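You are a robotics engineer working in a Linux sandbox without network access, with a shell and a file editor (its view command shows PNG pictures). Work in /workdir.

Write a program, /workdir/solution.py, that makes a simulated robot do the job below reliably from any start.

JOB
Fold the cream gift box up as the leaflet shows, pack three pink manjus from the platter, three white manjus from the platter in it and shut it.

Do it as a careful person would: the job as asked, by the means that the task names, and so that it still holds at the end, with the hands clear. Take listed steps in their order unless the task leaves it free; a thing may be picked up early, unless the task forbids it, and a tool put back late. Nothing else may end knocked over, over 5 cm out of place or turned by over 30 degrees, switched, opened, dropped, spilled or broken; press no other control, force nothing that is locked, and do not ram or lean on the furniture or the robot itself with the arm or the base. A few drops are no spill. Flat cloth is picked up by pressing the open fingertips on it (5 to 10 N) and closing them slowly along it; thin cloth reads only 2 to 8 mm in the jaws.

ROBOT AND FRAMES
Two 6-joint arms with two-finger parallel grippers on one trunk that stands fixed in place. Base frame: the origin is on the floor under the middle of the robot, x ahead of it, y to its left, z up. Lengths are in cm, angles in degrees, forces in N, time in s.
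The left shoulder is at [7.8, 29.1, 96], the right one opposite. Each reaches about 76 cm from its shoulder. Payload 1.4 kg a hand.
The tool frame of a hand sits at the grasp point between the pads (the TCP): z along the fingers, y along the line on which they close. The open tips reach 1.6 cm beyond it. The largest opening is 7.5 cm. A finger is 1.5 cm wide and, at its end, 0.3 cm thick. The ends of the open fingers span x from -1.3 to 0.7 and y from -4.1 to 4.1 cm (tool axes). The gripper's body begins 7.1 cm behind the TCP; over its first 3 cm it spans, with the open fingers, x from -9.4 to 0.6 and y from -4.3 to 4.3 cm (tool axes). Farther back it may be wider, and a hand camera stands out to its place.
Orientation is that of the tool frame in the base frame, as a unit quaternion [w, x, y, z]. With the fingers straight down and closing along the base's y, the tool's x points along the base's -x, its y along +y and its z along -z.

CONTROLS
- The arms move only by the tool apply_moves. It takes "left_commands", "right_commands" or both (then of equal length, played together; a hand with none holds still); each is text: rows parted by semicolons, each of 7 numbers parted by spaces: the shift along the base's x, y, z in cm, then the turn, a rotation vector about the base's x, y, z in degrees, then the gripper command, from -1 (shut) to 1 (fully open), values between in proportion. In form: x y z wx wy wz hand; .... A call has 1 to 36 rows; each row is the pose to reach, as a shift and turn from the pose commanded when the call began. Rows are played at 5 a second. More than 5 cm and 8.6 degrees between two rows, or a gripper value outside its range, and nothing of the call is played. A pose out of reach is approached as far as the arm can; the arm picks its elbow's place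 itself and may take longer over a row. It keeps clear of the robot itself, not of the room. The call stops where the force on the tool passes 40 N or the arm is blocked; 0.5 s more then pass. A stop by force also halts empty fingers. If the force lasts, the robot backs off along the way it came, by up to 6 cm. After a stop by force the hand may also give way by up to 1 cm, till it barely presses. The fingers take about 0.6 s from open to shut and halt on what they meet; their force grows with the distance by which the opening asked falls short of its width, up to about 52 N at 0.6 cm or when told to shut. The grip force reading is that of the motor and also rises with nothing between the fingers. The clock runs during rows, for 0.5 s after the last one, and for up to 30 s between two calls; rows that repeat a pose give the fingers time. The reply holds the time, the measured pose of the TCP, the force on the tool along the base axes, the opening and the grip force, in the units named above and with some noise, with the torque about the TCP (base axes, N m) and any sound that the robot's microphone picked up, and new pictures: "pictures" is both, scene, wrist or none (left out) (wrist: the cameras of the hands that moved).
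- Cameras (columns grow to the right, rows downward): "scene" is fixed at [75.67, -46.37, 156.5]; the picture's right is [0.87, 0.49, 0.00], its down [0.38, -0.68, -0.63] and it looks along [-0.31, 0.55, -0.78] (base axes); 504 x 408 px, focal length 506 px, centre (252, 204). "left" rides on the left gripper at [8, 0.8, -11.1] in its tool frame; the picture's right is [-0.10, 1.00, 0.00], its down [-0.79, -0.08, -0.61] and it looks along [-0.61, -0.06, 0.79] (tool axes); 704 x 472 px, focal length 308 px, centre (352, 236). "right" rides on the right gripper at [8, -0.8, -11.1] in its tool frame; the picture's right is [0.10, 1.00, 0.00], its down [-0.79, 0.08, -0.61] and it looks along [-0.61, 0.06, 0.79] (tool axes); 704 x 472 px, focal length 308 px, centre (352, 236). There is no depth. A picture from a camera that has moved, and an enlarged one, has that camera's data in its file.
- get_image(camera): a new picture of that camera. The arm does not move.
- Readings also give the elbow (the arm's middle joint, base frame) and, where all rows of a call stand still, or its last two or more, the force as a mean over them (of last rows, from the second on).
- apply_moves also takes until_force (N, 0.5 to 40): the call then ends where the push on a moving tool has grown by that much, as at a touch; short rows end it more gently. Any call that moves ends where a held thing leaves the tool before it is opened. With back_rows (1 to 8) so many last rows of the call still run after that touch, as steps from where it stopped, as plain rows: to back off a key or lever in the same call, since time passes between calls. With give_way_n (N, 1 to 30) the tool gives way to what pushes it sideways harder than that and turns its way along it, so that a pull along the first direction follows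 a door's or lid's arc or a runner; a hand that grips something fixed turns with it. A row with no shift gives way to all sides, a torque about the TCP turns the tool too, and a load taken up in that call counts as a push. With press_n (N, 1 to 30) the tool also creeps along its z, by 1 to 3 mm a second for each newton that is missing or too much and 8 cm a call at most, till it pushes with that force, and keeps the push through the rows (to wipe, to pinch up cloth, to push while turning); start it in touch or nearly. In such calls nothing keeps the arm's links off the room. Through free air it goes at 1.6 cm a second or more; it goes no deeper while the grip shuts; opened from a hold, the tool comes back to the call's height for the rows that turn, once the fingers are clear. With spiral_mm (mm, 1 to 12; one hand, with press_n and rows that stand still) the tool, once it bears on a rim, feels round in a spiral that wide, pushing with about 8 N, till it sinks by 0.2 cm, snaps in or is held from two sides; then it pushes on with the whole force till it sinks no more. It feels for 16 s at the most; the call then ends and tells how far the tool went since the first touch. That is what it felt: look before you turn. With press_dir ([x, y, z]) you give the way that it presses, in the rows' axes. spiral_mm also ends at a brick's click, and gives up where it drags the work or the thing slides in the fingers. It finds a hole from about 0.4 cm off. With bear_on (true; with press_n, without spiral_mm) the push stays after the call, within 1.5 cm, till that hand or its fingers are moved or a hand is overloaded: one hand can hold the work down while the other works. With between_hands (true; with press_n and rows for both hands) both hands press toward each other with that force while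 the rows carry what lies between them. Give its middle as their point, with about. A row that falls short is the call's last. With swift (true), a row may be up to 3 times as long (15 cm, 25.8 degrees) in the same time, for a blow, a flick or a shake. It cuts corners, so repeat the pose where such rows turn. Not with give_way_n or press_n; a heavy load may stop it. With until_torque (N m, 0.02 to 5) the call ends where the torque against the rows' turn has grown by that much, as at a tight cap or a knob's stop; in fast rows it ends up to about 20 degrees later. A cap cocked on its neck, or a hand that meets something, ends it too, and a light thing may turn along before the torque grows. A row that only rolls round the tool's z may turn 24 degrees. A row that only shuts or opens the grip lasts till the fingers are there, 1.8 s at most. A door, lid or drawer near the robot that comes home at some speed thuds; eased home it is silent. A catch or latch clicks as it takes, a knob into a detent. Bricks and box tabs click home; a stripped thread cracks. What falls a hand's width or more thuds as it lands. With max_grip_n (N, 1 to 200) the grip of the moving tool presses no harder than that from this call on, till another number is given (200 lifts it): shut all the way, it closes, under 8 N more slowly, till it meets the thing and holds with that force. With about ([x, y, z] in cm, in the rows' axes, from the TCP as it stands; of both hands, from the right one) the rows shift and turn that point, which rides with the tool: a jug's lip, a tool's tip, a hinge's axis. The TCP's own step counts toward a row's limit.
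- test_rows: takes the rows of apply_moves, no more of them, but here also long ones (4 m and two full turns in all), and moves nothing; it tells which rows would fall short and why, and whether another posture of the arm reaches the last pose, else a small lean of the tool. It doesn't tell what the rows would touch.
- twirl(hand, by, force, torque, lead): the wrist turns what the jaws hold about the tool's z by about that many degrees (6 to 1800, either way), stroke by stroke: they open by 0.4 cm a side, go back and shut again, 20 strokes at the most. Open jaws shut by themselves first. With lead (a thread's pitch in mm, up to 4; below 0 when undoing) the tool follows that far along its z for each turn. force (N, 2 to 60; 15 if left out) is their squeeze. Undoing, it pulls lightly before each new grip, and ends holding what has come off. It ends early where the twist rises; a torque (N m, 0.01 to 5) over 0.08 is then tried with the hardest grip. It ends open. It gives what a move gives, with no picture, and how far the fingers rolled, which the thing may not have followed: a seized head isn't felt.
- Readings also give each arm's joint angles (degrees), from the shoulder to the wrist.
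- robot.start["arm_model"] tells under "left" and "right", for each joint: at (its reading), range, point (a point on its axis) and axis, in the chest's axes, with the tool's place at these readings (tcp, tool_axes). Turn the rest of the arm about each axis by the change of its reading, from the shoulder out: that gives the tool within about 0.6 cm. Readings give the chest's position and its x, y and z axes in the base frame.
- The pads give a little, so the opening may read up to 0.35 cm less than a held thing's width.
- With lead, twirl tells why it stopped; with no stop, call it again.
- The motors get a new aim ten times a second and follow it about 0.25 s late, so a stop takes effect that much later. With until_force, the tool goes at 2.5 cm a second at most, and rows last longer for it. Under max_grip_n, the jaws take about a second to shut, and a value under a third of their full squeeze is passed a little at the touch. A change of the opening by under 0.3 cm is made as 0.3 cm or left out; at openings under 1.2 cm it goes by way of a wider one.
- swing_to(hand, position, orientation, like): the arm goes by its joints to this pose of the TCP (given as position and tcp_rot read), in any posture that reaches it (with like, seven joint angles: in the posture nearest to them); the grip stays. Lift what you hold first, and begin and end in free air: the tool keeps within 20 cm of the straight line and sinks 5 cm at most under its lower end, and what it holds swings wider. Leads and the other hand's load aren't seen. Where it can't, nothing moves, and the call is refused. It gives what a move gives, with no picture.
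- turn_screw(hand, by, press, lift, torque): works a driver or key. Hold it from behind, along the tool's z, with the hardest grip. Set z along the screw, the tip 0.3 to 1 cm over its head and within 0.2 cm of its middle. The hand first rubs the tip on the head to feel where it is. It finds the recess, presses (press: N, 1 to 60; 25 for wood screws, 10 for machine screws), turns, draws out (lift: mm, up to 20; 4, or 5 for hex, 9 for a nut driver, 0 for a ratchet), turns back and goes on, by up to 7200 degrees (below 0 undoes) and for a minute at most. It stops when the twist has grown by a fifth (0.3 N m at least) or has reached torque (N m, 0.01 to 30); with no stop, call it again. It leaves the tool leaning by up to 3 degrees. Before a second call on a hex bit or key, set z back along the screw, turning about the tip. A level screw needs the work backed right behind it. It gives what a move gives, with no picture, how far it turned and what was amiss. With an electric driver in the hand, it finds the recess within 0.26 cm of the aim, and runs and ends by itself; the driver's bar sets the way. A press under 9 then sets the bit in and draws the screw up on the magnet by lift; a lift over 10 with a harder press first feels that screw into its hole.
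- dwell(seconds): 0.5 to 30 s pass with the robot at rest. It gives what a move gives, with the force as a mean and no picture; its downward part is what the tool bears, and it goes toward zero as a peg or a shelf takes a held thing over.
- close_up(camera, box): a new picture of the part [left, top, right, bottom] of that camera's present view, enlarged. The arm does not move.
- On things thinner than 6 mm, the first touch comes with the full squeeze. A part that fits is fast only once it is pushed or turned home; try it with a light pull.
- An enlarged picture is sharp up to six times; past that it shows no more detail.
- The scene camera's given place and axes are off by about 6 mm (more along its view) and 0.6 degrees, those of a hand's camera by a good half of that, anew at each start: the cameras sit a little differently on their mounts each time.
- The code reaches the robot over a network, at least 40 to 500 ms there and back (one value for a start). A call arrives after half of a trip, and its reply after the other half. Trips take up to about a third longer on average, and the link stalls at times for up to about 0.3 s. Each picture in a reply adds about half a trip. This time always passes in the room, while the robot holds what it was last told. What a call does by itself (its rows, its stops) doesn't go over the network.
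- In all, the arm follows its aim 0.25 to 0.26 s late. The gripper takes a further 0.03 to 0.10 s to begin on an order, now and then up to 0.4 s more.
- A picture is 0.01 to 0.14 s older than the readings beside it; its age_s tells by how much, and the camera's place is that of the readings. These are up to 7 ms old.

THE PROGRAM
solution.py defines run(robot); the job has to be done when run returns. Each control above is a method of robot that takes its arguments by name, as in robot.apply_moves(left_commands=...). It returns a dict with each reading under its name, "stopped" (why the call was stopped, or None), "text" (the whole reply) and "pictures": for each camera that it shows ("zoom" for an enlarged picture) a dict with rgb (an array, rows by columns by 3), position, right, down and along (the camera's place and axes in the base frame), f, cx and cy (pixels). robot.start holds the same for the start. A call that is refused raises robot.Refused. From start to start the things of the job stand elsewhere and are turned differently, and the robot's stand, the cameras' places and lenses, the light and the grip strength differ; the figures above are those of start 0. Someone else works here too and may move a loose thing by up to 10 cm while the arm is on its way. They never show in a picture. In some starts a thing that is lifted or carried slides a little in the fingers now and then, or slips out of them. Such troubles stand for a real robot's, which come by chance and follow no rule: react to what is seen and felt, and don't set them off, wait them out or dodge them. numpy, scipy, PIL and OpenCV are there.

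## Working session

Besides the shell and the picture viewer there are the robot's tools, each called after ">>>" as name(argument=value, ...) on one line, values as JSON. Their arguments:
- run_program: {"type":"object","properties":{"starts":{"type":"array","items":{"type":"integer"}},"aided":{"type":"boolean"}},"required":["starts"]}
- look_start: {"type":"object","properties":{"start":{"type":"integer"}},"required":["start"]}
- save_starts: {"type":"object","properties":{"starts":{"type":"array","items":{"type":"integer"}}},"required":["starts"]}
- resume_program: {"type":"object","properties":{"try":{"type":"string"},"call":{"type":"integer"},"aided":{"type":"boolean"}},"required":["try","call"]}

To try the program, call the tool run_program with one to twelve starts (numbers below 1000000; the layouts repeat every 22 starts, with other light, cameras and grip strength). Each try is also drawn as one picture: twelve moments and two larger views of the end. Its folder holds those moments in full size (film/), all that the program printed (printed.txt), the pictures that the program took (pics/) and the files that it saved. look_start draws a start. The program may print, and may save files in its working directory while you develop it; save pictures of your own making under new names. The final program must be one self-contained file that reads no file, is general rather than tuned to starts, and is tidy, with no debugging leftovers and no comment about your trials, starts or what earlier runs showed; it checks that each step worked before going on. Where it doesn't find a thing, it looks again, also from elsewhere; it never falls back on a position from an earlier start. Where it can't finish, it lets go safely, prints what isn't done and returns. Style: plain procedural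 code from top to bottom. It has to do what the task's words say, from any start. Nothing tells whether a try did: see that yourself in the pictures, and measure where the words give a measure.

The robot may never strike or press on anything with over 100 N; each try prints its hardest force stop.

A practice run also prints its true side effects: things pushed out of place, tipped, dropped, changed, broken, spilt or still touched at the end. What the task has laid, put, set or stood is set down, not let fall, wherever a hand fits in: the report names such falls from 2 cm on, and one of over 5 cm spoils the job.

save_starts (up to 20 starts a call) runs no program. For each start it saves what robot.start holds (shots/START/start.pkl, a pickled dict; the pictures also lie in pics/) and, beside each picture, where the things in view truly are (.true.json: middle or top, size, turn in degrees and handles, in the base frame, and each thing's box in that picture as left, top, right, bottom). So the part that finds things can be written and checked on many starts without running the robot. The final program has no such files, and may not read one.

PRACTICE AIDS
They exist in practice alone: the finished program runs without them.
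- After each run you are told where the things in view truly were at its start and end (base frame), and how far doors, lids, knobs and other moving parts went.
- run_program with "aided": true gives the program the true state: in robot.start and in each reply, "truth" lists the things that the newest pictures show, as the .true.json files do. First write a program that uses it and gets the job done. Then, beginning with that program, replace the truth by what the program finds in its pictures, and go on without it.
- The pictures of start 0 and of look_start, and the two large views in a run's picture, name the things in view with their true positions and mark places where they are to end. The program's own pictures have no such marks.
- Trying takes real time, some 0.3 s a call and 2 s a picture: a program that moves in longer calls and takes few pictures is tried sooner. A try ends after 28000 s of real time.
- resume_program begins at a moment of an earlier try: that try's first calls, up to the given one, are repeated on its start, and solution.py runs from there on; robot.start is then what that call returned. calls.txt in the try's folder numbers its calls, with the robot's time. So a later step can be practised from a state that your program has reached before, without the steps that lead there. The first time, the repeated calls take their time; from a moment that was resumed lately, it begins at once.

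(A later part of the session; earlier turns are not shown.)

```bash
cd /workdir; for s in 0 2 4 9 13; do echo "== $s"; awk '/> raise the front/{f=1} f' runs/073_start$s/log.txt | grep -v '   @' | cut -c1-190 | head -48; done
```

```text
== 0
 > raise the front r c0.6 rfe3.4 p[0. -16. 6.] z[-0. 0.2] l c1.5 lbe2.3 p[-0. 4. 0.] z[0.1 -0.2]
[209] over R [-0.1 -5.7 9.1] e[-0.1 -0.1 0.2] F[1. -8. 2.] g6.5 lfe=87 fw=76 wt=8 iw=6 box[ 0.9 -0. ]-1
[211] pinch R [-0.1 -9.3 7.3] e[-0.1 -0.3 -0.2] F[1. 1. 0.] g0.2 lfe=86 fw=70 wt=10 iw=10 rfe=88 box[ 0.9 -0. ]-1
[212] bent R [0. -13.3 2.5] e[0. -0.2 -0.3] F[0. 4. 3.] g0.2 fw=6 iw=82 box[ 0.9 -0. ]-1
 = [220] look u22.0 v39.3 -45 q0.92 e[-0. -0.1] -1 fw26 wt4 iw45
 > roll the front r c0.0 table1.9 p[0. -16. 8.] z[-0. 0.2] l c0.8 lbe1.6 p[-3. 2. 0.] z[-0.1 -0.3]
[227] raised R [-0.2 -8.9 7.9] e[-0.2 -0.3 -0.3] F[-0. -5. 1.] g3.9 fw=65 wt=5 ls=82 iw=67 box[ 1.  -0.1]-1
[231] roll 168 R [-0.1 -7.4 6.1] e[-0.1 -0.1 -0.2] F[-1. 0. 2.] g4.8 fw=72 wt=9 iw=88 box[ 1.  -0.1]-1
[234] roll 187 R [-0.2 -6.2 5.3] e[-0.2 0.4 0.1] F[-1. -0. 4.] g4.8 lfe=88 fw=84 iw=90 box[ 1.  -0.1]-1
[235] roll 205 R [-0.1 -5.9 4.1] e[-0.1 0.3 -0.1] F[-3. -4. 4.] g3.9 lfe=89 fw=89 iw=104 rfe=90 box[ 1.  -0.1]-1
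[238] roll 220 R [-0.1 -6. 3.8] e[-0.1 0.1 0.4] F[-1. -2. 8.] g3.2 lfe=91 fw=90 wt=10 ls=83 iw=112 rfe=90 box[ 1.  -0.1]-1
   # 240 stopped in row 1 (right hand): the held thing left the tool; the commanded pose is now the measured one
[240] slip L [-3.5 1.6 0.7] e[-0.2 -0.3 0.8] F[0. 0. 2.] g0.0 R [-0.4 -6.3 3.6] e[-0.5 -0.1 -0.1] F[0. 2. 0.] g2.7 lfe=90 wt=13 ls=85 iw=122 box[ 0.7 -0.1]-1
[241] roll 234 R [-0.2 -6.4 3.1] e[-0.2 -0.1 0.3] F[-2. 1. 11.] g2.6 ls=86 iw=126 box[ 0.7 -0.1]-1
   # 242 stopped in row 1 (right hand): the held thing left the tool; the commanded pose is now the measured one
[242] slip L [-3.3 1.5 0.7] e[-0.1 -0.5 0.8] F[-0. 1. 1.] g0.0 R [-0.1 -6.5 2.9] e[-0. -0.1 -0.2] F[-0. 1. 0.] g2.4 wt=23 ls=86 box[ 0.5 -0.1]-1
[243] roll 245 R [-0.2 -6.6 2.5] e[-0.2 0. 0.1] F[-2. -2. 10.] g2.4  box[ 0.5 -0.1]-1
[244] pinch R [-0.2 -7.3 2.5] e[-0.2 -0.1 0.3] F[0. -3. 2.] g0.8 wt=56 ls=88 iw=123 box[ 0.5 -0.1]-1
[245] down R [-0.2 -7.3 2.5] e[-0.2 -0.1 0.6] F[1. 2. 5.] g0.9 wt=58 iw=121 box[ 0.5 -0.1]-1
[246] down R [-0.1 -7.3 2.4] e[-0.1 -0.1 0.5] F[-1. -2. 14.] g0.9 wt=59 iw=120 box[ 0.5 -0.1]-1
[247] down R [-0.1 -7.4 2.2] e[-0.1 -0.2 0.3] F[1. -0. 22.] g0.9  box[ 0.5 -0.1]-1
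[248] down R [-0.3 -7.7 1.6] e[-0.3 -0.5 -0.3] F[1. -1. 27.] g0.9 wt=60 iw=119 box[ 0.5 -0.1]-1
[249] down R [0.1 -7.8 0.6] e[0.1 -0.6 -1.3] F[-1. -0. 28.] g0.9  box[ 0.5 -0.1]-1
Trying to lock the front wall: the tabs do not click
   # 252 stopped in row 2 (right hand): the held thing left the tool; the commanded pose is now the measured one
While withdrawing: what was held has left the fingers
   # 254 left hand out of reach, approached as far as the arm can: row 7 (row 7: joint 4 at its end (1 is at the shoulder); short by 1.1 cm and 0.0 degrees)
   # 255 left hand out of reach, approached as far as the arm can: row 1 (row 1: joint 4 at its end (1 is at the shoulder); short by 0.8 cm and 0.0 degrees)
   reset left [ 0.03 -0.45 -0.58]
   reset right [ 0.08  0.38 -0.24]
 = [260] look u21.7 v39.4 -45 q0.93 e[-0.1 -0.1] -0 lfe104/85 fw55 wt9 iw93/75
 > roll the front r c0.1 table1.9 p[-0. -11. 9.] z[0. 0.2] l c0.8 lbe1.5 p[-3. 2. 0.] z[-0.1 -0.3]
[267] raised R [-0.1 -7.9 5.1] e[-0.1 -0.3 0.1] F[-1. -3. 2.] g4.5 lfe=103 fw=70 wt=35 ls=86 iw=78 rfe=87 box[ 0.9 -0.1]-0
[270] roll 205 R [-0. -6.4 4.5] e[-0. -0.2 0.3] F[0. -4. 9.] g4.1 lfe=117 fw=82 ls=92 rfe=89 box[ 0.9 -0.1]-0
[275] roll 220 R [-0.1 -6.1 4.4] e[-0.1 0. 1. ] F[0. -4. 19.] g3.5 fw=87 wt=17 iw=96 box[ 0.9 -0.1]-0
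[280] roll 234 R [-0.1 -6. 4.3] e[-0.1 0.3 1.5] F[-0. -5. 18.] g3.5 fw=89 wt=16 iw=96 box[ 0.9 -0.1]-0
[285] roll 245 R [-0.1 -6. 4.3] e[-0.1 0.6 1.9] F[0. -1. 19.] g3.4 lfe=114 box[ 0.9 -0.1]-0
[286] pinch R [-0.1 -6.2 4.4] e[-0.1 1. 2.2] F[0. -0. 8.] g2.7 lfe=109 fw=91 wt=-4 iw=120 rfe=96 box[ 0.9 -0.1]-0
[287] pinch R [-0.2 -6.2 4.6] e[-0.2 1. 2.4] F[0. -3. 4.] g2.5 lfe=107 iw=122 box[ 0.9 -0.1]-0
[288] pinch R [-0.2 -6.3 4.6] e[-0.2 0.9 2.4] F[1. -2. 1.] g2.5 wt=4 iw=115 rfe=90 box[ 0.9 -0.1]-0
[289] pinch R [-0.2 -6.3 4.6] e[-0.2 0.9 2.4] F[1. -3. 2.] g2.2 lfe=103 wt=-2 iw=124 rfe=93 box[ 0.9 -0. ]-0
Trying to lock the front wall: the inner wall does not close
 = [296] look u21.7 v39.4 -45 q0.80 e[-0.1 -0. ] -0 rfe97 lfe107/85 fw50 wt38 iw117/75
 > roll the front r c0.1 table1.9 p[-0. -10. 6.] z[0. 0.] l c1.1 lbe2.3 p[0. 4. 0.] z[0.1 -0.2]
[303] raised R [0.2 -7.9 5. ] e[0.2 0.1 2.7] F[3. -3. 11.] g2.6 fw=73 wt=21 iw=99 box[ 0.9 -0.1]-0
[308] roll 245 R [0.2 -7.5 4.9] e[0.2 -0.9 2.6] F[3. -5. 22.] g2.6 fw=75 wt=20 iw=100 rfe=95 box[ 0.9 -0.1]-0
Trying to lock the front wall: the right hand is held up
 = [316] look u21.7 v39.4 -45 q0.81 e[-0.1 -0. ] -0 lfe111/85 fw51 wt38 iw117/75
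== 2
 > raise the front r c0.6 rfe2.4 p[3. -16. 5.] z[-0. 0.2] l c1.2 rbe1.5 p[0. 2. 0.] z[0.1 -0.2]
[200] over R [2.3 -5.9 9.1] e[-0.2 -0.3 0.2] F[-1. -6. 1.] g6.5 wt=8 iw=7 fw=74 box[0.6 0.7]-0
[202] pinch R [2.3 -9.4 7.4] e[-0.2 -0.4 -0.1] F[0. -0. 1.] g0.2 wt=11 iw=11 fw=68 box[0.6 0.7]-0
[203] bent R [2.5 -13.2 2.6] e[-0. -0.2 -0.2] F[-2. 3. 4.] g0.2 iw=82 fw=5 box[0.6 0.7]-0
 = [211] look u21.4 v39.0 -46 q0.87 e[ 0. -0.] -0 fw25 wt4 iw45
 > roll the front r c0.0 table1.9 p[-0. -16. 8.] z[-0. 0.2] l c0.4 lbe1.2 p[-3. 2. 0.] z[0.1 -0.2]
[218] raised R [-0.1 -9.1 7.8] e[-0.1 -0.4 -0.4] F[-1. -5. 0.] g3.8 wt=6 iw=70 fw=62 box[0.6 0.7]-0
[222] roll 168 R [-0.2 -7.5 6. ] e[-0.2 -0.2 -0.3] F[1. 0. 2.] g4.8 wt=9 iw=92 fw=68 box[0.6 0.7]-0
[223] roll 187 R [-0.1 -6.9 5.2] e[-0.1 -0.3 0. ] F[-0. -4. 3.] g4.8 iw=98 fw=73 box[0.6 0.7]-0
[228] roll 205 R [-0.1 -5.7 4.2] e[-0.1 0.5 0. ] F[-1. -3. 7.] g3.9 lfe=102 iw=99 fw=91 ls=84 rfe=97 box[0.6 0.7]-0
[229] roll 220 R [-0. -6. 3.4] e[-0. 0.1 -0. ] F[-1. -2. 5.] g3.2 lfe=91 wt=10 iw=116 rfe=91 box[0.6 0.7]-0
   # 231 stopped in row 1 (right hand): the held thing left the tool; the commanded pose is now the measured one
[231] slip L [-3.1 1.5 0.4] e[0.1 -0.3 0.5] F[0. 1. 0.] g0.0 R [-0.3 -6.2 3.5] e[-0.4 0. 0.2] F[-0. 1. 0.] g2.7 lfe=90 wt=16 iw=120 fw=90 rfe=90 box[0.5 0.8]-0
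[232] roll 234 R [-0.1 -6.2 3.2] e[-0.1 0.1 0.4] F[-2. -3. 10.] g2.6 wt=15 iw=122 box[0.5 0.8]-0
   # 233 stopped in row 1 (right hand): the held thing left the tool; the commanded pose is now the measured one
[233] slip L [-3.1 1.6 0.4] e[-0. -0.3 0.5] F[0. -0. -0.] g0.0 R [-0.3 -6.2 3.5] e[-0.3 -0. 0.3] F[-1. 0. -0.] g2.4 iw=125 ls=86 box[0.4 0.8]-0
   # 234 stopped in row 9 (right hand): the held thing left the tool; the commanded pose is now the measured one
[234] slip L [-3. 1.6 0.4] e[0.1 0.1 0. ] F[-0. 0. 0.] g0.0 R [-0.4 -6.2 3.4] e[-0.1 0.3 0.6] F[-0. 1. 1.] g2.4 wt=14 iw=127 box[0.2 0.7]-0
   # 235 stopped in row 9 (right hand): the held thing left the tool; the commanded pose is now the measured one
[235] slip L [-2.9 1.5 0.4] e[0.1 -0.1 0. ] F[-1. 0. 1.] g0.0 R [-0.7 -6.3 3.4] e[-0.5 0. 0.3] F[-0. 1. 0.] g2.4  box[0.  0.8]-0
   # 236 stopped in row 7 (right hand): the held thing left the tool; the commanded pose is now the measured one
[236] slip L [-2.7 1.8 0.4] e[0.2 0.2 0. ] F[-1. -0. 0.] g0.0 R [-0.7 -6.2 3.3] e[-0.2 0.2 0.3] F[0. 1. 1.] g2.4 wt=14 box[-0.1  0.8]-0
Trying to lock the front wall: what was held has left the fingers
   reset right [ 0.16  0.12 -0.07]
   reset left [ 0.01 -0.33 -0.15]
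 = [246] look u20.7 v39.1 -46 q0.73 e[0. 0.] 0 rfe93 lfe93/89 fw69 wt3 iw25/76
 > roll the front r c0.2 table1.9 p[3. -12. 12.] z[-0. 0.2] l c0.8 lbe1.5 p[-3. 2. 0.] z[-0.1 -0.3]
[253] raised R [2.5 -8.4 9.1] e[-0. 1. 0.] F[0. 4. -1.] g2.8 wt=4 iw=76 fw=52 ls=82 rfe=89 box[0.5 0.7]0
[258] roll 168 R [2.7 -7.6 6. ] e[0.2 -0.3 -0.3] F[1. -2. 1.] g4.8 fw=58 box[0.5 0.7]0
[263] roll 187 R [2.5 -6.1 6.1] e[0. 0.5 0.9] F[2. -4. 13.] g4.8 wt=8 iw=99 fw=72 box[0.5 0.7]0
[268] roll 205 R [2.5 -4.8 5.8] e[-0. 1.4 1.6] F[1. -2. 19.] g3.9 lfe=113 iw=96 fw=91 ls=87 rfe=98 box[0.5 0.7]0
[273] roll 220 R [2.5 -5. 5.6] e[-0. 1.1 2.1] F[1. -3. 21.] g3.2 wt=10 box[0.5 0.7]0
[278] roll 234 R [2.5 -5.2 5.4] e[0. 1.2 2.6] F[2. -3. 23.] g2.8  box[0.5 0.7]0
Trying to lock the front wall: the right hand is held up
 = [286] look u20.7 v39.1 -46 q0.85 e[0. 0.] 0 lfe90/93 fw53 wt12 iw70/76
 > roll the front r c0.2 table1.9 p[-0. -12. 10.] z[0. 0.2] l c0.5 lbe1.2 p[-3. 2. 0.] z[0.1 -0.2]
[293] raised R [-0.2 -8.4 5.8] e[-0.2 -0.5 -0.5] F[1. -3. 1.] g4.7 lfe=93 wt=7 iw=95 fw=67 ls=82 rfe=87 box[0.5 0.7]0
[298] roll 187 R [-0.1 -6.8 4.9] e[-0.1 -0.2 -0.3] F[-0. -3. 2.] g4.7 lfe=112 wt=8 iw=100 fw=81 ls=86 box[0.5 0.7]0
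[299] roll 205 R [-0. -6. 4.5] e[-0. 0.2 0.3] F[-2. -3. 4.] g3.9 lfe=116 fw=86 ls=89 rfe=89 box[0.5 0.7]0
[304] roll 220 R [-0.1 -5.8 4.1] e[-0.1 0.3 0.7] F[-1. -1. 13.] g3.6 wt=-0 iw=111 fw=90 ls=92 rfe=93 box[0.5 0.7]0
   # 305 stopped in row 2 (right hand): the arm was blocked (hand on something outside); the commanded pose is now the measured one
Trying to lock the front wall: the move ended early: stopped in row 2 (right hand): the arm was blocked (hand on something outside); the commanded pose is now the measured one
   reset right [0.38 0.09 0.29]
   reset left [ 0.1  -0.19  0.07]
 = [315] look u20.6 v40.5 -46 q0.73 e[ 0. -0.] 0 lfe87/93 fw65 wt4 iw31/76
 > move the box l c0.0 iw2.5 p[10. 3. 7.] z[0. 0.]
[321] moved L [11.7 1.6 3.1] e[-0.2 -0.2 -0.3] F[-6. -2. 0.] g0.2 wt=1 iw=76 fw=52 rfe=89 rs=88 box[ 2.  -0.7]0
 = [324] look u22.0 v38.9 -46 q0.75 e[0.1 0. ] -0 rfe94 lfe87/93 iw31/76
== 4
 > raise the front r c0.5 rfe2.4 p[3. -16. 6.] z[0. 0.2] l c1.1 rbe1.7 p[-0. 1. 0.] z[0.1 -0.2]
[228] over R [2.1 -5.8 9. ] e[-0.4 -0.2 0.1] F[1. -8. 2.] g6.5 iw=6 wt=7 fw=75 box[0.1 0.5]-0
[230] pinch R [2.2 -9.3 7.3] e[-0.3 -0.2 -0.2] F[-1. 2. 0.] g0.2 iw=11 wt=11 fw=68 box[0.1 0.5]-0
[231] bent R [2.3 -13.1 2.6] e[-0.2 -0. -0.2] F[-1. 3. 3.] g0.2 iw=80 fw=7 box[0.2 0.4]-0
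 = [239] look u22.2 v39.8 -49 q0.91 e[ 0.1 -0. ] -0 fw28 wt4 iw42
 > roll the front r c0.0 table1.9 p[-0. -16. 8.] z[0. 0.2] l c0.4 lbe1.2 p[-3. 2. 0.] z[0.1 -0.2]
[246] raised R [-0.2 -9. 8.1] e[-0.2 -0.3 -0.3] F[1. -5. -0.] g3.7 iw=66 wt=6 fw=62 box[0.2 0.4]-0
[250] roll 168 R [-0.1 -7.6 6.1] e[-0.1 -0.3 -0.3] F[-0. -0. 1.] g4.8 iw=92 wt=9 fw=66 box[0.2 0.4]-0
[251] roll 187 R [-0.1 -6.8 5.2] e[-0.1 -0.2 0. ] F[-1. -5. 3.] g4.8 iw=99 fw=72 box[0.2 0.4]-0
[256] roll 205 R [-0. -6. 3.9] e[-0. 0.2 -0.3] F[-2. -1. 3.] g3.9 iw=109 fw=88 rfe=89 box[0.2 0.4]-0
[257] roll 220 R [0. -6.2 3.6] e[0. -0. 0.1] F[0. -4. 5.] g3.2 iw=117 fw=89 box[0.2 0.4]-0
   # 259 stopped in row 1 (right hand): the held thing left the tool; the commanded pose is now the measured one
[259] slip L [-3.4 1.6 0.5] e[-0.2 -0.3 0.3] F[1. 0. 0.] g0.0 R [-0. -6. 3.5] e[-0.2 0.1 0.2] F[1. 0. 1.] g2.8 iw=122 wt=13 ls=85 box[0.1 0.5]-0
   # 260 stopped in row 4 (right hand): the held thing left the tool; the commanded pose is now the measured one
[260] slip L [-3.3 1.6 0.4] e[0.1 0.1 -0. ] F[0. 1. -1.] g0.0 R [-0.3 -6.1 3.5] e[-0.2 -0. 0.1] F[1. 0. 0.] g2.8  box[0.1 0.5]-0
   # 261 stopped in row 4 (right hand): the held thing left the tool; the commanded pose is now the measured one
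[261] slip L [-3.2 1.6 0.4] e[0.2 -0.1 0. ] F[1. -0. 1.] g0.0 R [-0.3 -6.1 3.5] e[-0.2 0. 0.2] F[0. -0. 1.] g2.8 iw=123 wt=12 box[0.1 0.5]-0
[262] roll 234 R [-0. -6.1 3. ] e[-0. 0.3 0.2] F[-1. 1. 8.] g2.8 iw=125 wt=13 box[0.1 0.5]-0
   # 263 stopped in row 1 (right hand): the held thing left the tool; the commanded pose is now the measured one
[263] slip L [-3.4 1.5 0.5] e[-0.1 -0.5 0.3] F[1. 0. 1.] g0.0 R [-0. -6.2 3. ] e[-0.1 -0.1 0.1] F[-0. -1. 1.] g2.4 iw=126 wt=19 ls=86 box[0.1 0.5]-0
[266] roll 245 R [-0. -6.4 2.6] e[-0. 0.2 0.2] F[-0. -2. 7.] g2.4 wt=21 fw=90 lfe=90 box[0.1 0.5]-0
[267] pinch R [-0.1 -7. 2.6] e[-0.1 0.2 0.4] F[0. 3. 3.] g0.9 iw=125 wt=53 ls=87 box[0.1 0.5]-0
[268] down R [-0.1 -7. 2.6] e[-0.1 0.2 0.7] F[-1. -0. 2.] g0.9 iw=122 wt=57 box[0.1 0.5]-0
[269] down R [-0. -7.1 2.3] e[-0. 0.1 0.4] F[-0. 3. 14.] g0.9 iw=120 wt=59 box[0.1 0.5]-0
[270] down R [-0.1 -7.2 2.1] e[-0.1 -0. 0.2] F[1. 1. 20.] g0.9  box[0.1 0.5]-0
[271] down R [0. -7.5 0.4] e[0. -0.3 -1.5] F[-1. 2. 21.] g0.9 iw=119 wt=60 box[0.1 0.5]-0
[272] down R [0.1 -7.6 -0.5] e[0.1 -0.4 -2.4] F[-2. 2. 24.] g0.9  box[0.1 0.5]-0
Trying to lock the front wall: the tabs do not click
   reset right [-0.07 -0.09 -0.02]
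   reset left [ 0.05  0.01 -0.05]
 = [281] look u22.1 v39.8 -49 q0.66 e[ 0.1 -0. ] 0 fw52 wt36 iw116/76
 = [283] look u22.1 v39.8 -49 q0.67 e[ 0.1 -0. ] 0 lfe93/86 fw52 wt36 iw116/76
 > move the box l c0.0 manjus2.4 p[10. 3. 7.] z[0. 0.]
 = [286] confirm u22.1 v39.8 -49 q0.62 e[ 0.1 -0. ] 0 iw116/76
[289] moved L [10.1 2.6 3. ] e[-0.1 -0.3 -0.4] F[-1. 0. -0.] g0.2 iw=75 wt=28 fw=52 rfe=88 rs=89 box[ 0.1 -0.4]4
 = [292] look u21.9 v38.9 -45 q0.70 e[ 0.1 -0.1] 0 rfe92 lfe97/86
 = [294] look u21.9 v38.9 -45 q0.70 e[ 0.1 -0.1] 0 rfe92 lfe97/86
 > roll the front r c0.2 table1.9 p[-0. -10. 6.] z[0. 0.] l c0.5 lbe1.2 p[-3. 2. 0.] z[0.1 -0.2]
[301] raised R [-0.3 -7.7 5.1] e[-0.3 0.2 2.7] F[1. 1. 10.] g2.8 iw=81 wt=36 fw=70 rfe=112 lfe=110 ls=91 box[0.2 0.4]0
[306] roll 245 R [-0.2 -7.5 4.9] e[-0.2 -0.9 2.5] F[3. -7. 21.] g2.5 fw=72 rfe=113 box[0.2 0.4]0
Trying to lock the front wall: the right hand is held up
 = [314] look u21.9 v38.9 -45 q0.82 e[ 0.1 -0. ] 0 lfe96/88 fw54 wt11 iw99
 > roll the front r c0.1 table1.9 p[-0. -11. 9.] z[-0. 0.2] l c0.6 lbe1.2 p[-3. 2. 0.] z[0.1 -0.2]
[321] raised R [-0.4 -7.8 5.2] e[-0.4 -0.3 0.6] F[-0. -4. 5.] g4.2 iw=78 wt=35 fw=69 rfe=108 lfe=105 ls=85 box[0.2 0.5]0
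[326] roll 220 R [-0.2 -6.6 4.7] e[-0.2 -0.5 1.3] F[1. -4. 20.] g3.3 fw=80 rfe=120 lfe=118 ls=91 box[0.2 0.5]0
[331] roll 234 R [-0.3 -6.4 4.7] e[-0.3 -0.1 1.9] F[0. -4. 23.] g3.0 iw=85 wt=26 fw=84 rfe=122 lfe=89 ls=83 box[0.2 0.5]0
[336] roll 245 R [-0.2 -6.3 4.7] e[-0.2 0.3 2.4] F[0. -3. 22.] g2.7 iw=94 wt=16 fw=87 box[0.2 0.5]0
Trying to lock the front wall: the right hand is held up
== 9
 > raise the front r c0.5 robot2.0 p[0. -16. 6.] z[-0. 0.2] l c1.2 rbe0.6 p[-0. 4. 0.] z[0.1 -0.2]
[269] over R [-0.3 -5.8 9. ] e[-0.3 -0.2 0.2] F[-1. -5. 1.] g6.5 fw=75 wt=8 iw=7 rfe=86 box[0.3 1.2]0
[271] pinch R [-0.2 -9.3 7.5] e[-0.2 -0.3 -0.1] F[-0. 1. -0.] g0.2 fw=69 wt=11 iw=10 rfe=87 box[0.3 1.2]0
[272] bent R [-0.6 -12.7 3.4] e[-0.6 -0.1 -0.1] F[-0. 4. 2.] g0.2 fw=15 iw=81 box[0.3 1.2]0
 = [280] look u21.4 v36.9 -46 q0.92 e[ 0.1 -0. ] 0 rfe89 fw28 wt5 iw44
 > roll the front r c0.0 table1.9 p[0. -16. 8.] z[-0. 0.2] l c0.4 lbe1.1 p[-3. 2. 0.] z[0.1 -0.2]
[287] raised R [-0.1 -9. 7.9] e[-0.1 -0.3 -0.3] F[-1. -4. 1.] g3.9 fw=68 wt=4 iw=63 box[0.3 1.2]0
[291] roll 168 R [-0.1 -7.5 6.1] e[-0.1 -0.2 -0.3] F[-1. -3. 1.] g4.8 fw=74 wt=9 iw=85 box[0.3 1.2]0
[292] roll 187 R [-0.2 -6.5 5.1] e[-0.2 0.1 -0. ] F[-1. -3. 4.] g4.8 fw=84 iw=91 rfe=88 box[0.3 1.2]0
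[293] roll 205 R [-0.2 -6.1 4.5] e[-0.2 0.1 0.3] F[-1. -3. 6.] g3.9 lfe=98 fw=87 ls=83 iw=96 box[0.3 1.2]0
[295] roll 220 R [-0.1 -6.1 3.8] e[-0.1 0.1 0.3] F[-0. -2. 7.] g3.2 lfe=92 fw=91 wt=11 iw=110 rfe=91 box[0.3 1.2]0
   # 297 stopped in row 2 (right hand): the held thing left the tool; the commanded pose is now the measured one
[297] slip L [-3.3 1.5 0.3] e[-0.3 -0.3 0.3] F[1. 0. -0.] g0.0 R [0.1 -6. 3.4] e[0. 0.2 -0.2] F[0. -1. 1.] g2.9 lfe=90 ls=84 wt=16 iw=118 rfe=90 box[0.2 1.2]0
[301] roll 234 R [-0.1 -6. 2.3] e[-0.1 0.4 -0.4] F[-2. 1. 6.] g2.8 ls=86 wt=18 iw=125 box[0.1 1.5]0
[302] roll 245 R [-0.1 -6.2 2.3] e[-0.1 0.4 -0.1] F[-1. -1. 6.] g2.3 wt=24 iw=127 box[0.1 1.5]0
[303] pinch R [-0.2 -6.8 2.3] e[-0.2 0.4 0.1] F[1. 2. 5.] g0.8 ls=88 wt=56 iw=123 box[0.1 1.5]0
[304] down R [-0.2 -6.7 2.3] e[-0.2 0.5 0.4] F[0. -2. 4.] g0.9 wt=58 iw=121 box[0.1 1.5]0
[305] down R [-0.4 -7. 2. ] e[-0.4 0.2 0.1] F[1. -0. 14.] g0.9 wt=59 iw=120 box[0.1 1.5]0
[306] down R [-0.6 -7.3 1.7] e[-0.6 -0.1 -0.2] F[0. 2. 20.] g0.9  box[0.1 1.5]0
[307] down R [-0.4 -7.6 -0.4] e[-0.4 -0.4 -2.3] F[-1. 4. 19.] g0.9 wt=61 iw=119 box[0.2 1.5]0
[308] down R [-0.4 -7.6 -0.7] e[-0.4 -0.4 -2.6] F[-1. 4. 24.] g0.9  box[0.2 1.5]0
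Trying to lock the front wall: the tabs do not click
   reset right [ 0.28 -0.02  0.28]
   reset left [ 0.09 -0.05  0.09]
 = [317] look u21.3 v37.1 -46 q0.72 e[0. 0.] 0 lfe108/85 fw52 wt41 iw117
 > roll the front r c0.4 table1.9 p[0. -10. 6.] z[0. 0.] l c0.6 lbe1.1 p[-3. 2. 0.] z[0.1 -0.2]
[324] raised R [-0.5 -7.5 4.9] e[-0.5 0.5 2.7] F[1. 1. 10.] g2.7 lfe=116 fw=75 ls=92 wt=36 iw=80 rfe=110 box[0.3 1.2]0
[329] roll 245 R [-0.2 -7.4 4.7] e[-0.2 -0.7 2.4] F[1. -4. 21.] g2.5 rfe=103 box[0.3 1.2]0
Trying to lock the front wall: the right hand is held up
 = [337] look u21.4 v37.2 -46 q0.74 e[0. 0.] 0 rfe91 lfe108/92 fw53 wt37 iw116
 > roll the front r c0.4 table1.9 p[0. -10. 6.] z[0. 0.] l c0.5 lbe1.1 p[-3. 2. 0.] z[0.1 -0.2]
[344] raised R [-0.6 -7.9 5. ] e[-0.6 -0. 2.6] F[1. -5. 11.] g2.7 fw=69 ls=90 wt=37 rfe=108 box[0.2 1.2]0
[349] roll 245 R [-0.3 -7.7 4.8] e[-0.3 -1. 2.4] F[1. -5. 21.] g2.5 lfe=118 fw=72 ls=92 iw=79 rfe=107 box[0.2 1.2]0
Trying to lock the front wall: the right hand is held up
 = [357] look u21.4 v37.2 -46 q0.75 e[0. 0.] 0 lfe110/92 fw53 wt38 iw116
 > roll the front r c0.6 table1.9 p[-0. -10. 6.] z[0. 0.] l c1.1 lbe1.6 p[-0. 4. 0.] z[0.3 -0.1]
[364] raised R [-0.3 -8. 5. ] e[-0.3 -0.1 2.6] F[1. -4. 11.] g2.7 lfe=116 fw=68 box[0.2 1.2]0
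[369] roll 245 R [-0.5 -7.8 4.7] e[-0.5 -1.1 2.4] F[2. -6. 22.] g2.5 lfe=119 fw=72 box[0.2 1.2]0
Trying to lock the front wall: the right hand is held up
 = [377] look u21.4 v37.2 -46 q0.75 e[0. 0.] 0 lfe111/92 fw53 wt37 iw115
 > roll the front r c0.3 table1.9 p[0. -10. 6.] z[0. 0.] l c1.2 lbe1.6 p[-0. 4. 0.] z[0.3 -0.1]
[384] raised R [-0.4 -8. 5. ] e[-0.4 -0.1 2.6] F[1. -2. 11.] g2.8 lfe=114 fw=67 box[0.2 1.2]0
[389] roll 245 R [-0.4 -7.8 4.8] e[-0.4 -1.1 2.4] F[2. -6. 21.] g2.5 lfe=117 fw=70 wt=38 rfe=108 box[0.2 1.2]0
Trying to lock the front wall: the right hand is held up
 = [397] look u21.4 v37.2 -46 q0.78 e[0.1 0. ] 0 rfe96 lfe98/85 fw43 wt42 iw115
Stopped: could not lock the front wall. Not done: fold the tray; fold the back wall, the wings and the flap; pack the pink manjus; pack the white manjus; shut the box.
== 13
 > raise the front r c0.3 rfe3.3 p[-0. -16. 5.] z[0. 0.2] l c1.5 rbe2.3 p[0. 4. 0.] z[0.1 -0.2]
[254] over R [-0.2 -5.8 9.1] e[-0.2 -0.2 0.3] F[-0. -6. 1.] g6.5 fw=74 wt=8 iw=7 box[0.9 1.1]-0
[256] pinch R [-0.3 -9.4 7.5] e[-0.3 -0.4 -0. ] F[0. 2. 0.] g0.2 fw=68 wt=11 iw=11 box[0.9 1.1]-0
[257] bent R [-0.2 -12.8 3.3] e[-0.2 -0.2 -0.3] F[-0. 3. 2.] g0.2 fw=12 iw=85 box[0.9 1.1]-0
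 = [265] look u21.6 v37.3 -46 q0.88 e[ 0. -0.1] -0 fw30 wt3 iw46
 > roll the front r c0.0 table1.9 p[-0. -16. 8.] z[0. 0.2] l c0.8 rbe1.4 p[-3. 2. 0.] z[-0.1 -0.3]
[272] raised R [-0.1 -8.9 7.9] e[-0.1 -0.2 -0.3] F[-1. -4. 1.] g3.8 fw=64 wt=5 iw=69 box[0.9 1.1]-0
[276] roll 168 R [-0.1 -7.5 6. ] e[-0.1 -0.2 -0.3] F[-0. -0. 1.] g4.8 fw=72 wt=9 iw=88 box[0.9 1.1]-0
[277] roll 187 R [-0.2 -6.7 5.3] e[-0.2 -0.1 0.1] F[-0. -4. 2.] g4.8 fw=78 iw=93 box[0.9 1.1]-0
[282] roll 205 R [-0.1 -5.7 4.3] e[-0.1 0.5 0.1] F[-1. -0. 5.] g4.0 lfe=105 fw=90 iw=100 ls=86 box[0.9 1.1]-0
[283] roll 220 R [-0.1 -6.1 3.4] e[-0.1 0. -0.1] F[-2. -3. 5.] g3.2 lfe=91 wt=10 iw=117 ls=84 box[0.9 1.1]-0
[285] roll 234 R [-0.1 -6.2 3.2] e[-0.1 0.1 0.4] F[-1. -2. 10.] g2.9 lfe=90 wt=13 iw=121 box[0.9 1.1]-0
   # 288 stopped in row 1 (right hand): the held thing left the tool; the commanded pose is now the measured one
[288] slip L [-3.1 1.8 0.7] e[-0.1 -0.3 0.7] F[0. -1. 1.] g0.0 R [-0. -6.3 3. ] e[-0. 0.2 -0.1] F[-1. -0. 1.] g2.5 wt=17 iw=127 ls=86 box[0.8 1.1]1
   # 289 stopped in row 6 (right hand): the held thing left the tool; the commanded pose is now the measured one
[289] slip L [-2.9 1.9 0.7] e[0.2 0.2 -0. ] F[-0. 1. 0.] g0.0 R [-0.4 -6.4 3. ] e[-0.2 -0. 0.3] F[0. -1. 0.] g2.4 wt=20 box[0.6 1.1]1
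[290] roll 245 R [-0.3 -6.5 2.6] e[-0.3 0.2 0.2] F[-1. -3. 10.] g2.4  box[0.6 1.1]1
[291] pinch R [-0.3 -7.1 2.8] e[-0.3 0.1 0.6] F[-1. 2. 4.] g0.8 fw=91 wt=54 iw=124 ls=87 box[0.6 1.1]1
[292] down R [-0.1 -7.1 2.7] e[-0.1 0.1 0.8] F[-1. -2. 2.] g0.9 wt=56 iw=122 box[0.6 1.1]1
[293] down R [-0.3 -7.2 2.4] e[-0.3 -0. 0.5] F[-1. 1. 14.] g0.9 wt=58 iw=121 box[0.6 1.1]1
[294] down R [-0.4 -7.4 2.3] e[-0.4 -0.2 0.4] F[1. 1. 21.] g0.8 wt=60 iw=120 box[0.6 1.1]1
[295] down R [-0.5 -7.6 2. ] e[-0.5 -0.4 0.1] F[-1. 2. 28.] g0.9  box[0.6 1.1]1
[296] down R [-0.4 -7.9 1.5] e[-0.4 -0.7 -0.4] F[-1. 0. 29.] g0.9 wt=60 iw=119 box[0.6 1.1]1
Trying to lock the front wall: the tabs do not click
   # 297 stopped in row 4 (right hand): the force on the tool passed its limit at 83 N (the readings are from after the stop); the commanded pose is now the measured one
While withdrawing: the move ended early: stopped in row 4 (right hand): the force on the tool passed its limit at 83 N (the readings are from after the stop); the commanded pose is now the m
   # 299 stopped in row 12 (right hand): the held thing left the tool; the commanded pose is now the measured one
While withdrawing: what was held has left the fingers
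   # 301 left hand out of reach, approached as far as the arm can: row 8 (row 8: joint 4 at its end (1 is at the shoulder); short by 0.6 cm and 0.0 degrees)
   reset left [-0.07 -0.15 -0.58]
   reset right [ 0.18  0.39 -0.22]
 = [306] look u21.2 v39.9 -49 q0.15 e[ 1.3 -20.2] 24 rs114 rfe24/79 lfe94/78 fw64/32 wt1/26 iw8/72
 = [308] look u33.1 v29.4 -32 q0.25 e[ 0.4 -4.4] 7 rs87 rfe93/79 lfe93/78 fw45/32 wt9/26 iw95/72
 = [310] look u38.3 v29.4 -17 q0.28 e[-3.4 -0.6] -8 rbe91 lbe94 rfe93/79 lfe96/78 fw85/32 wt-0/26 iw-0/72
 = [314] look u38.2 v29.1 -18 q0.29 e[-3.1 -0.6] -7 rbe80 lbe93 lfe96 fw86 wt0 iw0
Stopped: the box is not to be seen. Not done: fold the tray; fold the back wall, the wings and the flap; pack the pink manjus; pack the white manjus; shut the box.
```

```bash
cd /workdir
for s in 1 9 13; do echo "== $s"; awk '/> raise the front/{exit} {print}' runs/073_start$s/log.txt | grep -v '   @\|food\|\] up \|calibr' | cut -c1-150 | tail -n +8 | head -60; done
```

```text
== 1
 > fold the right side r c1.3 manjus1.4 p[13. -4. 3.] z[-0.1 0.1] l c0.7 ls1.1 p[-3. -2. 0.] z[0.4 0.1]
[82] over R [5.4 -4.6 2.5] e[0.1 -0.6 0.2] F[4. -3. 8.] g3.9 rfe=-7 rs=138 box[ 0.5 -0.4]-0
 = [88] look u17.5 v36.2 -45 q0.96 e[0.1 0. ] -0 rs84
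 > move the box l c0.0 lbe1.5 p[-11. 3. 7.] z[0. 0.]
[94] moved L [-6. 5.6 3.2] e[0. -0.2 -0.2] F[-2. -1. -0.] g0.2 ls=90 box[4.5 2.5]-0
 = [97] look u21.6 v39.1 -45 q0.96 e[ 0. -0.1] 0
 > fold the left front ear l c5.9 robot1.2 p[-13. -11. 6.] z[0.2 -0.4] r c0.6 rs1.6 p[5. -4. 0.] z[-0.2 0.3]
Trying to fold the left front ear: the left hand is held up
 = [111] look u21.6 v39.1 -45 q0.95 e[ 0. -0.1] 0 lfe4
 > fold the left front ear r c5.9 robot0.5 p[-13. -11. 6.] z[0.2 0.2] l c0.5 rbe3.3 p[-0. 10. 0.] z[0. 0.]
   # 117 right hand out of reach, approached as far as the arm can: row 33 (row 33: the arm would meet the other arm; short by 1.9 cm and 5.0 degrees)
Trying to fold the left front ear: the move ended early: out of reach
 = [122] look u21.6 v39.1 -45 q0.94 e[ 0. -0.1] 0 lfe4
 > fold the left front ear l c6.2 robot1.2 p[-13. -11. 6.] z[0.2 -0.4] r c0.7 rs1.6 p[5. -4. 0.] z[-0.2 0.3]
Trying to fold the left front ear: the left hand is held up
 = [136] look u21.1 v39.1 -46 q0.96 e[ 0.1 -0.1] -0 lfe6
 > fold the left front ear l c6.4 robot0.5 p[-13. -11. 6.] z[0.4 -0.1] r c0.6 rs1.1 p[6. -4. 0.] z[0. 0.4]
[144] over L [-8.3 -4.5 3.3] e[-0.7 -0.5 -0. ] F[2. -1. 1.] g0.0 lfe=159 ls=77 rfe=-1 rs=83 box[ 0.5 -0.3]-0
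 = [150] look u21.1 v39.2 -46 q0.91 e[-0. -0.] -0 ls77 lfe106/94
 > fold the right front ear r c4.6 manjus1.1 p[13. -11. 6.] z[0. 0.2] l c0.0 ls4.0 p[-5. 4. 0.] z[0. 0.]
[158] over R [6.4 -3.5 4.3] e[-0.9 0.3 0.7] F[-1. -2. 1.] g0.0 fw=1 wt=1 lfe=94 box[ 0.4 -0.4]-0
 = [164] look u21.1 v39.2 -46 q0.88 e[ 0. -0.1] -0 rfe-1 lfe105/94
 > fold the right front ear r c4.8 manjus1.1 p[13. -10. 6.] z[0. 0.2] l c0.3 ls4.0 p[-5. 4. 0.] z[-0.2 -0.1]
[172] over R [6.3 -3.5 4.1] e[-1. 0.3 0.6] F[-0. -3. 1.] g0.0 wt=0 rfe=1 box[ 0.5 -0.4]-0
 = [178] look u21.1 v39.2 -46 q0.91 e[ 0. -0.] -0 rfe2 lfe106/94
 > fold the right front ear r c5.0 manjus1.2 p[13. -11. 6.] z[0. 0.3] l c0.1 ls4.0 p[-5. 4. 0.] z[0. 0.]
[186] over R [6.6 -3.4 4.1] e[-0.9 0.2 0.6] F[-1. -2. 1.] g0.0 wt=1 rfe=-1 box[ 0.5 -0.4]-0
 = [192] look u21.1 v39.2 -46 q0.91 e[ 0. -0.1] -0 rfe-1 lfe102/94
 > fold the right front ear r c5.2 manjus1.0 p[14. -10. 6.] z[0. 0.3] l c0.3 ls4.4 p[-0. 4. 0.] z[0.2 0.1]
[200] over R [6.6 -3.4 4.3] e[-0.9 0.3 0.8] F[-1. -2. 0.] g0.0 fw=0 wt=0 rfe=0 rbe=-1 box[ 0.5 -0.4]-0
 = [206] look u21.1 v39.2 -46 q0.93 e[ 0. -0.] -0 rfe0 lfe102/94
 > fold the right front ear r c5.1 manjus1.2 p[13. -11. 6.] z[0. 0.2] l c0.4 ls3.3 p[-5. 4. 0.] z[0.2 0.1]
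[214] over R [6.3 -3.5 4.3] e[-1.1 0.3 0.7] F[-1. -2. 2.] g0.0  box[ 0.5 -0.3]-0
 = [220] look u21.1 v39.2 -46 q0.93 e[ 0.1 -0.1] -0 rfe-0 lfe102/94
Stopped: could not fold the right front ear. Not done: fold the tray; fold the back wall, the wings and the flap; pack the pink manjus; pack the white
== 9
 > move the box l c0.0 lbe1.5 p[-11. 3. 7.] z[0. 0.]
[83] moved L [-6.8 1.9 3.1] e[-0.1 -0.2 -0.2] F[-1. -1. 0.] g0.2 lfe=-1 ls=90 lbe=-1 box[3.5 0.4]1
 = [86] look u17.4 v36.2 -45 q0.95 e[0. 0.] 1
 > fold the right side r c0.5 platter1.5 p[13. -6. 3.] z[-0.1 -0. ] l c0.7 robot-0.2 p[-6. -5. 0.] z[0.4 0.1]
[97] over R [5.1 -6. 2.5] e[-0.3 -0. 0.1] F[4. -3. 9.] g3.8 rfe=-8 rs=139 box[0.3 1.2]1
 = [103] look u17.5 v36.2 -45 q0.94 e[ 0.1 -0. ] 1 rs83 ls77
 > move the box l c0.0 lbe1.5 p[-11. 3. 7.] z[0. 0.]
[109] moved L [-6.3 3.5 3.3] e[0.1 -0.4 -0. ] F[-1. -0. 1.] g0.2 ls=89 box[4. 2.]1
 = [112] look u21.3 v37.0 -45 q0.93 e[0.1 0. ] 1 ls82
 > fold the left front ear l c5.9 robot0.9 p[-13. -10. 6.] z[0.2 -0.4] r c0.6 rs1.6 p[6. -0. 0.] z[-0.2 0.3]
Trying to fold the left front ear: the left hand is held up
 = [126] look u21.3 v37.0 -45 q0.93 e[0.1 0. ] 1 lfe4
 > fold the left front ear l c6.0 robot0.9 p[-13. -11. 6.] z[0.2 -0.4] r c0.7 rs1.6 p[5. -0. 0.] z[-0.2 0.3]
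Trying to fold the left front ear: the left hand is held up
 = [140] look u21.3 v37.0 -45 q0.93 e[ 0. -0.] 1 lfe5
 > fold the left front ear l c6.5 robot0.3 p[-13. -12. 6.] z[0.5 -0.3] r c0.7 rs1.2 p[6. -4. 0.] z[0. 0.4]
[148] over L [-7.4 -5.4 3.8] e[-0.4 -0.8 0.2] F[1. -1. 3.] g0.0 lfe=155 ls=85 rfe=-1 rs=82 box[0.4 1.2]1
 = [154] look u21.3 v37.0 -45 q0.92 e[ 0.1 -0. ] 0 lfe94
 > fold the right front ear r c4.5 manjus1.1 p[13. -11. 6.] z[0. 0.2] l c0.0 ls3.9 p[-5. 5. 0.] z[0. 0.]
[162] over R [8.1 -4.4 3.1] e[0.7 -0.6 -0.4] F[-1. -4. 0.] g0.0 lfe=92 ls=82 rfe=148 rs=71 box[0.4 1.2]0
 = [168] look u21.3 v37.0 -45 q0.87 e[ 0.1 -0. ] 1 rs72 rfe89
 > fold the left back ear l c2.4 ls5.5 p[-14. 10. 5.] z[0.4 -0.2] r c0.1 rfe1.4 p[5. -5. 0.] z[0. 0.]
   # 173 stopped in row 5 (right hand): the force on the tool passed its limit at 40 N (the readings are from after the stop); the commanded pose is n
Trying to fold the left back ear: the move ended early: stopped in row 5 (right hand): the force on the tool passed its limit at 40 N (the readings ar
   reset right [0.15 0.05 0.03]
 = [179] look u21.3 v37.0 -45 q0.88 e[ 0.1 -0. ] 1 lbe-2 rfe84
 > fold the left back ear l c2.6 ls5.0 p[-14. 10. 6.] z[0.4 -0.2] r c0.4 rfe2.0 p[-0. -5. 0.] z[-0. 0.3]
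[187] over L [-9. 3.2 2.8] e[-0.5 -0.8 -0.3] F[2. 1. -1.] g0.0 ls=71 lbe=168 rfe=82 box[0.4 1.2]1
 = [193] look u21.3 v37.0 -45 q0.87 e[ 0.1 -0. ] 1 ls71 lbe100
 > fold the right back ear l c8.6 platter0.2 p[15. 10. 5.] z[0.2 0.3] r c0.8 lfe1.7 p[0. -10. 0.] z[-0. 0.3]
[201] over L [9.2 3.7 3.3] e[0.5 -0.3 0.1] F[-3. 0. -0.] g0.0 rs=75 rbe=161 box[0.4 1.2]1
 = [207] look u21.3 v37.0 -45 q0.93 e[ 0.1 -0. ] 1 rs76 rbe95
 > fold the left side l c0.0 lfe6.0 p[-11. 0. 7.] z[0.1 -0. ] r c0.6 rs1.8 p[6. -0. 0.] z[-0.2 0.3]
[215] over L [-8.1 -0.3 3.7] e[0. -0.3 -0.1] F[-2. -0. 0.] g3.7 ls=92 lbe=100 rbe=96 box[0.3 1.1]1
 = [220] look u21.3 v37.0 -45 q0.91 e[ 0. -0.] 1 ls82
 > fold the right side r c1.3 platter3.2 p[11. -4. 7.] z[-0.1 0.1] l c0.4 robot1.5 p[-6. -2. 0.] z[0.4 0.1]
[228] over R [8.3 -4.2 3.5] e[0.2 -0.2 -0.4] F[1. 3. -1.] g3.8 ls=82 rs=90 box[0.4 1.2]1
 = [233] look u21.3 v37.0 -45 q0.92 e[ 0.1 -0. ] 1 rs85
 > lift the front r c1.0 rs1.6 p[8. -15. 3.] z[-0.1 0. ] l c0.5 lbe1.3 p[-4. -3. 0.] z[0.1 -0.3]
Trying to raise the front wall: the right hand is held up
 = [248] look u21.4 v36.9 -46 q0.92 e[ 0.1 -0. ] 0 fw4 wt-1 iw3
 > lift the front r c1.1 rs1.9 p[8. -15. 3.] z[-0.1 0. ] l c1.0 rbe1.3 p[-2. -5. 0.] z[0.1 -0.5]
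 = [262] look u21.4 v36.9 -46 q0.92 e[ 0.1 -0. ] 0 fw11 wt0
== 13
 > fold the right side r c0.5 platter1.0 p[13. -6. 3.] z[-0.1 0. ] l c0.6 ls0.4 p[-6. -5. 0.] z[0.3 0.1]
[85] over R [5.1 -6.2 2.6] e[-0.3 -0.2 0.2] F[3. -4. 9.] g3.8 rfe=-9 rs=139 box[0.8 1.1]0
 = [91] look u17.5 v36.0 -45 q0.92 e[-0. -0.] 0 rs83
 > move the box l c0.0 lbe1.5 p[-11. 3. 7.] z[0. 0.]
[97] moved L [-6.2 4. 3.2] e[-0.1 -0.2 -0.2] F[-2. -1. -0.] g0.2 ls=89 box[4.8 2.7]0
 = [100] look u21.4 v37.4 -45 q0.90 e[0.1 0. ] 0
 > fold the left front ear l c5.9 robot0.6 p[-13. -11. 6.] z[0.2 -0.4] r c0.6 rs1.6 p[5. -5. 0.] z[-0.2 0.3]
Trying to fold the left front ear: the left hand is held up
 = [114] look u21.4 v37.4 -45 q0.90 e[0. 0.] 0 lfe6
 > fold the left front ear l c6.2 robot0.7 p[-13. -11. 6.] z[0.2 -0.4] r c0.8 rs1.3 p[6. -10. 0.] z[-0.3 0. ]
[122] over L [-9.5 -5.3 3.1] e[-1.7 -0.8 -0.3] F[1. -0. -1.] g0.0 lfe=9 rfe=-1 wt=1 ls=95 rs=82 box[2.5 2.3]-7
 = [128] look u23.0 v38.5 -52 q0.89 e[ 0. -0.] 0 lfe7
 > move the box l c0.0 lbe1.5 p[-11. 3. 7.] z[0. 0.]
[134] moved L [-11.4 0.1 3.3] e[0.3 -0.2 -0.1] F[1. 0. -1.] g0.2 lfe=6 ls=89 box[-0.4 -0.1]7
 = [137] look u21.6 v37.4 -45 q0.91 e[ 0.1 -0.1] 0
 > fold the left front ear l c6.3 robot0.8 p[-13. -11. 6.] z[0.2 -0.4] r c0.7 rs1.7 p[5. -0. 0.] z[-0.2 0.3]
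Trying to fold the left front ear: the left hand is held up
 = [151] look u21.6 v37.3 -45 q0.90 e[ 0. -0.1] 0 lfe7
 > fold the left front ear l c7.1 robot1.6 p[-13. -12. 6.] z[0.4 -0.3] r c0.8 rs1.7 p[6. 0. 0.] z[-0.2 0.3]
[159] over L [-8. -5.5 3.6] e[-0.4 -0.9 0.2] F[1. -1. 2.] g0.0 lfe=155 ls=84 rbe=-1 box[0.9 1.2]-1
 = [165] look u21.7 v37.4 -46 q0.92 e[0.1 0. ] -0 lfe93
 > fold the right front ear r c4.6 manjus0.6 p[13. -11. 5.] z[0. 0.2] l c0.0 ls3.9 p[-5. 4. 0.] z[0. 0.]
[173] over R [7.9 -4. 3.2] e[0.5 -0.2 -0.3] F[-1. -5. 1.] g0.0 lfe=92 rfe=151 ls=82 rs=72 box[0.9 1.2]-0
 = [179] look u21.7 v37.4 -46 q0.88 e[0.1 0. ] -0 rs73 rfe92
 > fold the left back ear l c2.3 ls5.5 p[-14. 10. 6.] z[0.4 -0.2] r c0.4 rs1.9 p[5. -0. 0.] z[0. 0.3]
[187] over L [-8.8 2.7 2.9] e[-0.6 -0.5 -0.3] F[2. 0. -0.] g0.0 rfe=90 ls=66 lbe=162 box[0.9 1.2]-0
 = [193] look u21.6 v37.4 -46 q0.85 e[0.1 0. ] 1 ls69 lbe97
 > fold the right back ear l c8.7 platter0.8 p[14. 11. 5.] z[0.2 0.3] r c0.8 lfe1.1 p[-6. -10. 0.] z[-0.1 0.3]
[201] over L [9.3 3.8 3.2] e[0.5 -0.1 0. ] F[-2. 1. 1.] g0.0 rs=76 rbe=160 box[0.9 1.2]1
 = [207] look u21.6 v37.4 -45 q0.89 e[0.1 0. ] 0 rs76 rbe94
 > fold the left side l c0.0 lbe5.8 p[-11. 0. 7.] z[0.1 0. ] r c0.2 rfe2.1 p[6. -2. 0.] z[0. 0.3]
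[215] over L [-8.2 -0. 3.6] e[-0.1 -0. -0.2] F[-2. 0. 1.] g3.8 ls=89 lbe=96 rs=75 rbe=95 box[0.9 1.2]0
 = [220] look u21.7 v37.4 -45 q0.91 e[0.1 0. ] 0 ls82
 > fold the right side r c1.5 manjus2.2 p[11. -6. 7.] z[-0.1 0.1] l c0.3 ls1.7 p[-6. -3. 0.] z[0. 0.]
[228] over R [8.2 -5.9 3.7] e[0.1 0.1 -0.1] F[3. 3. -2.] g3.8 ls=83 rs=92 box[0.9 1.2]0
 = [233] look u21.7 v37.4 -45 q0.91 e[0.1 0. ] 0 rs84
 > lift the front r c1.0 rs1.6 p[8. -15. 3.] z[-0.1 0. ] l c0.9 lbe1.3 p[-2. -5. 0.] z[0.1 -0.5]
 = [247] look u21.6 v37.3 -46 q0.87 e[ 0. -0.1] -0 fw10 wt0 iw3
```

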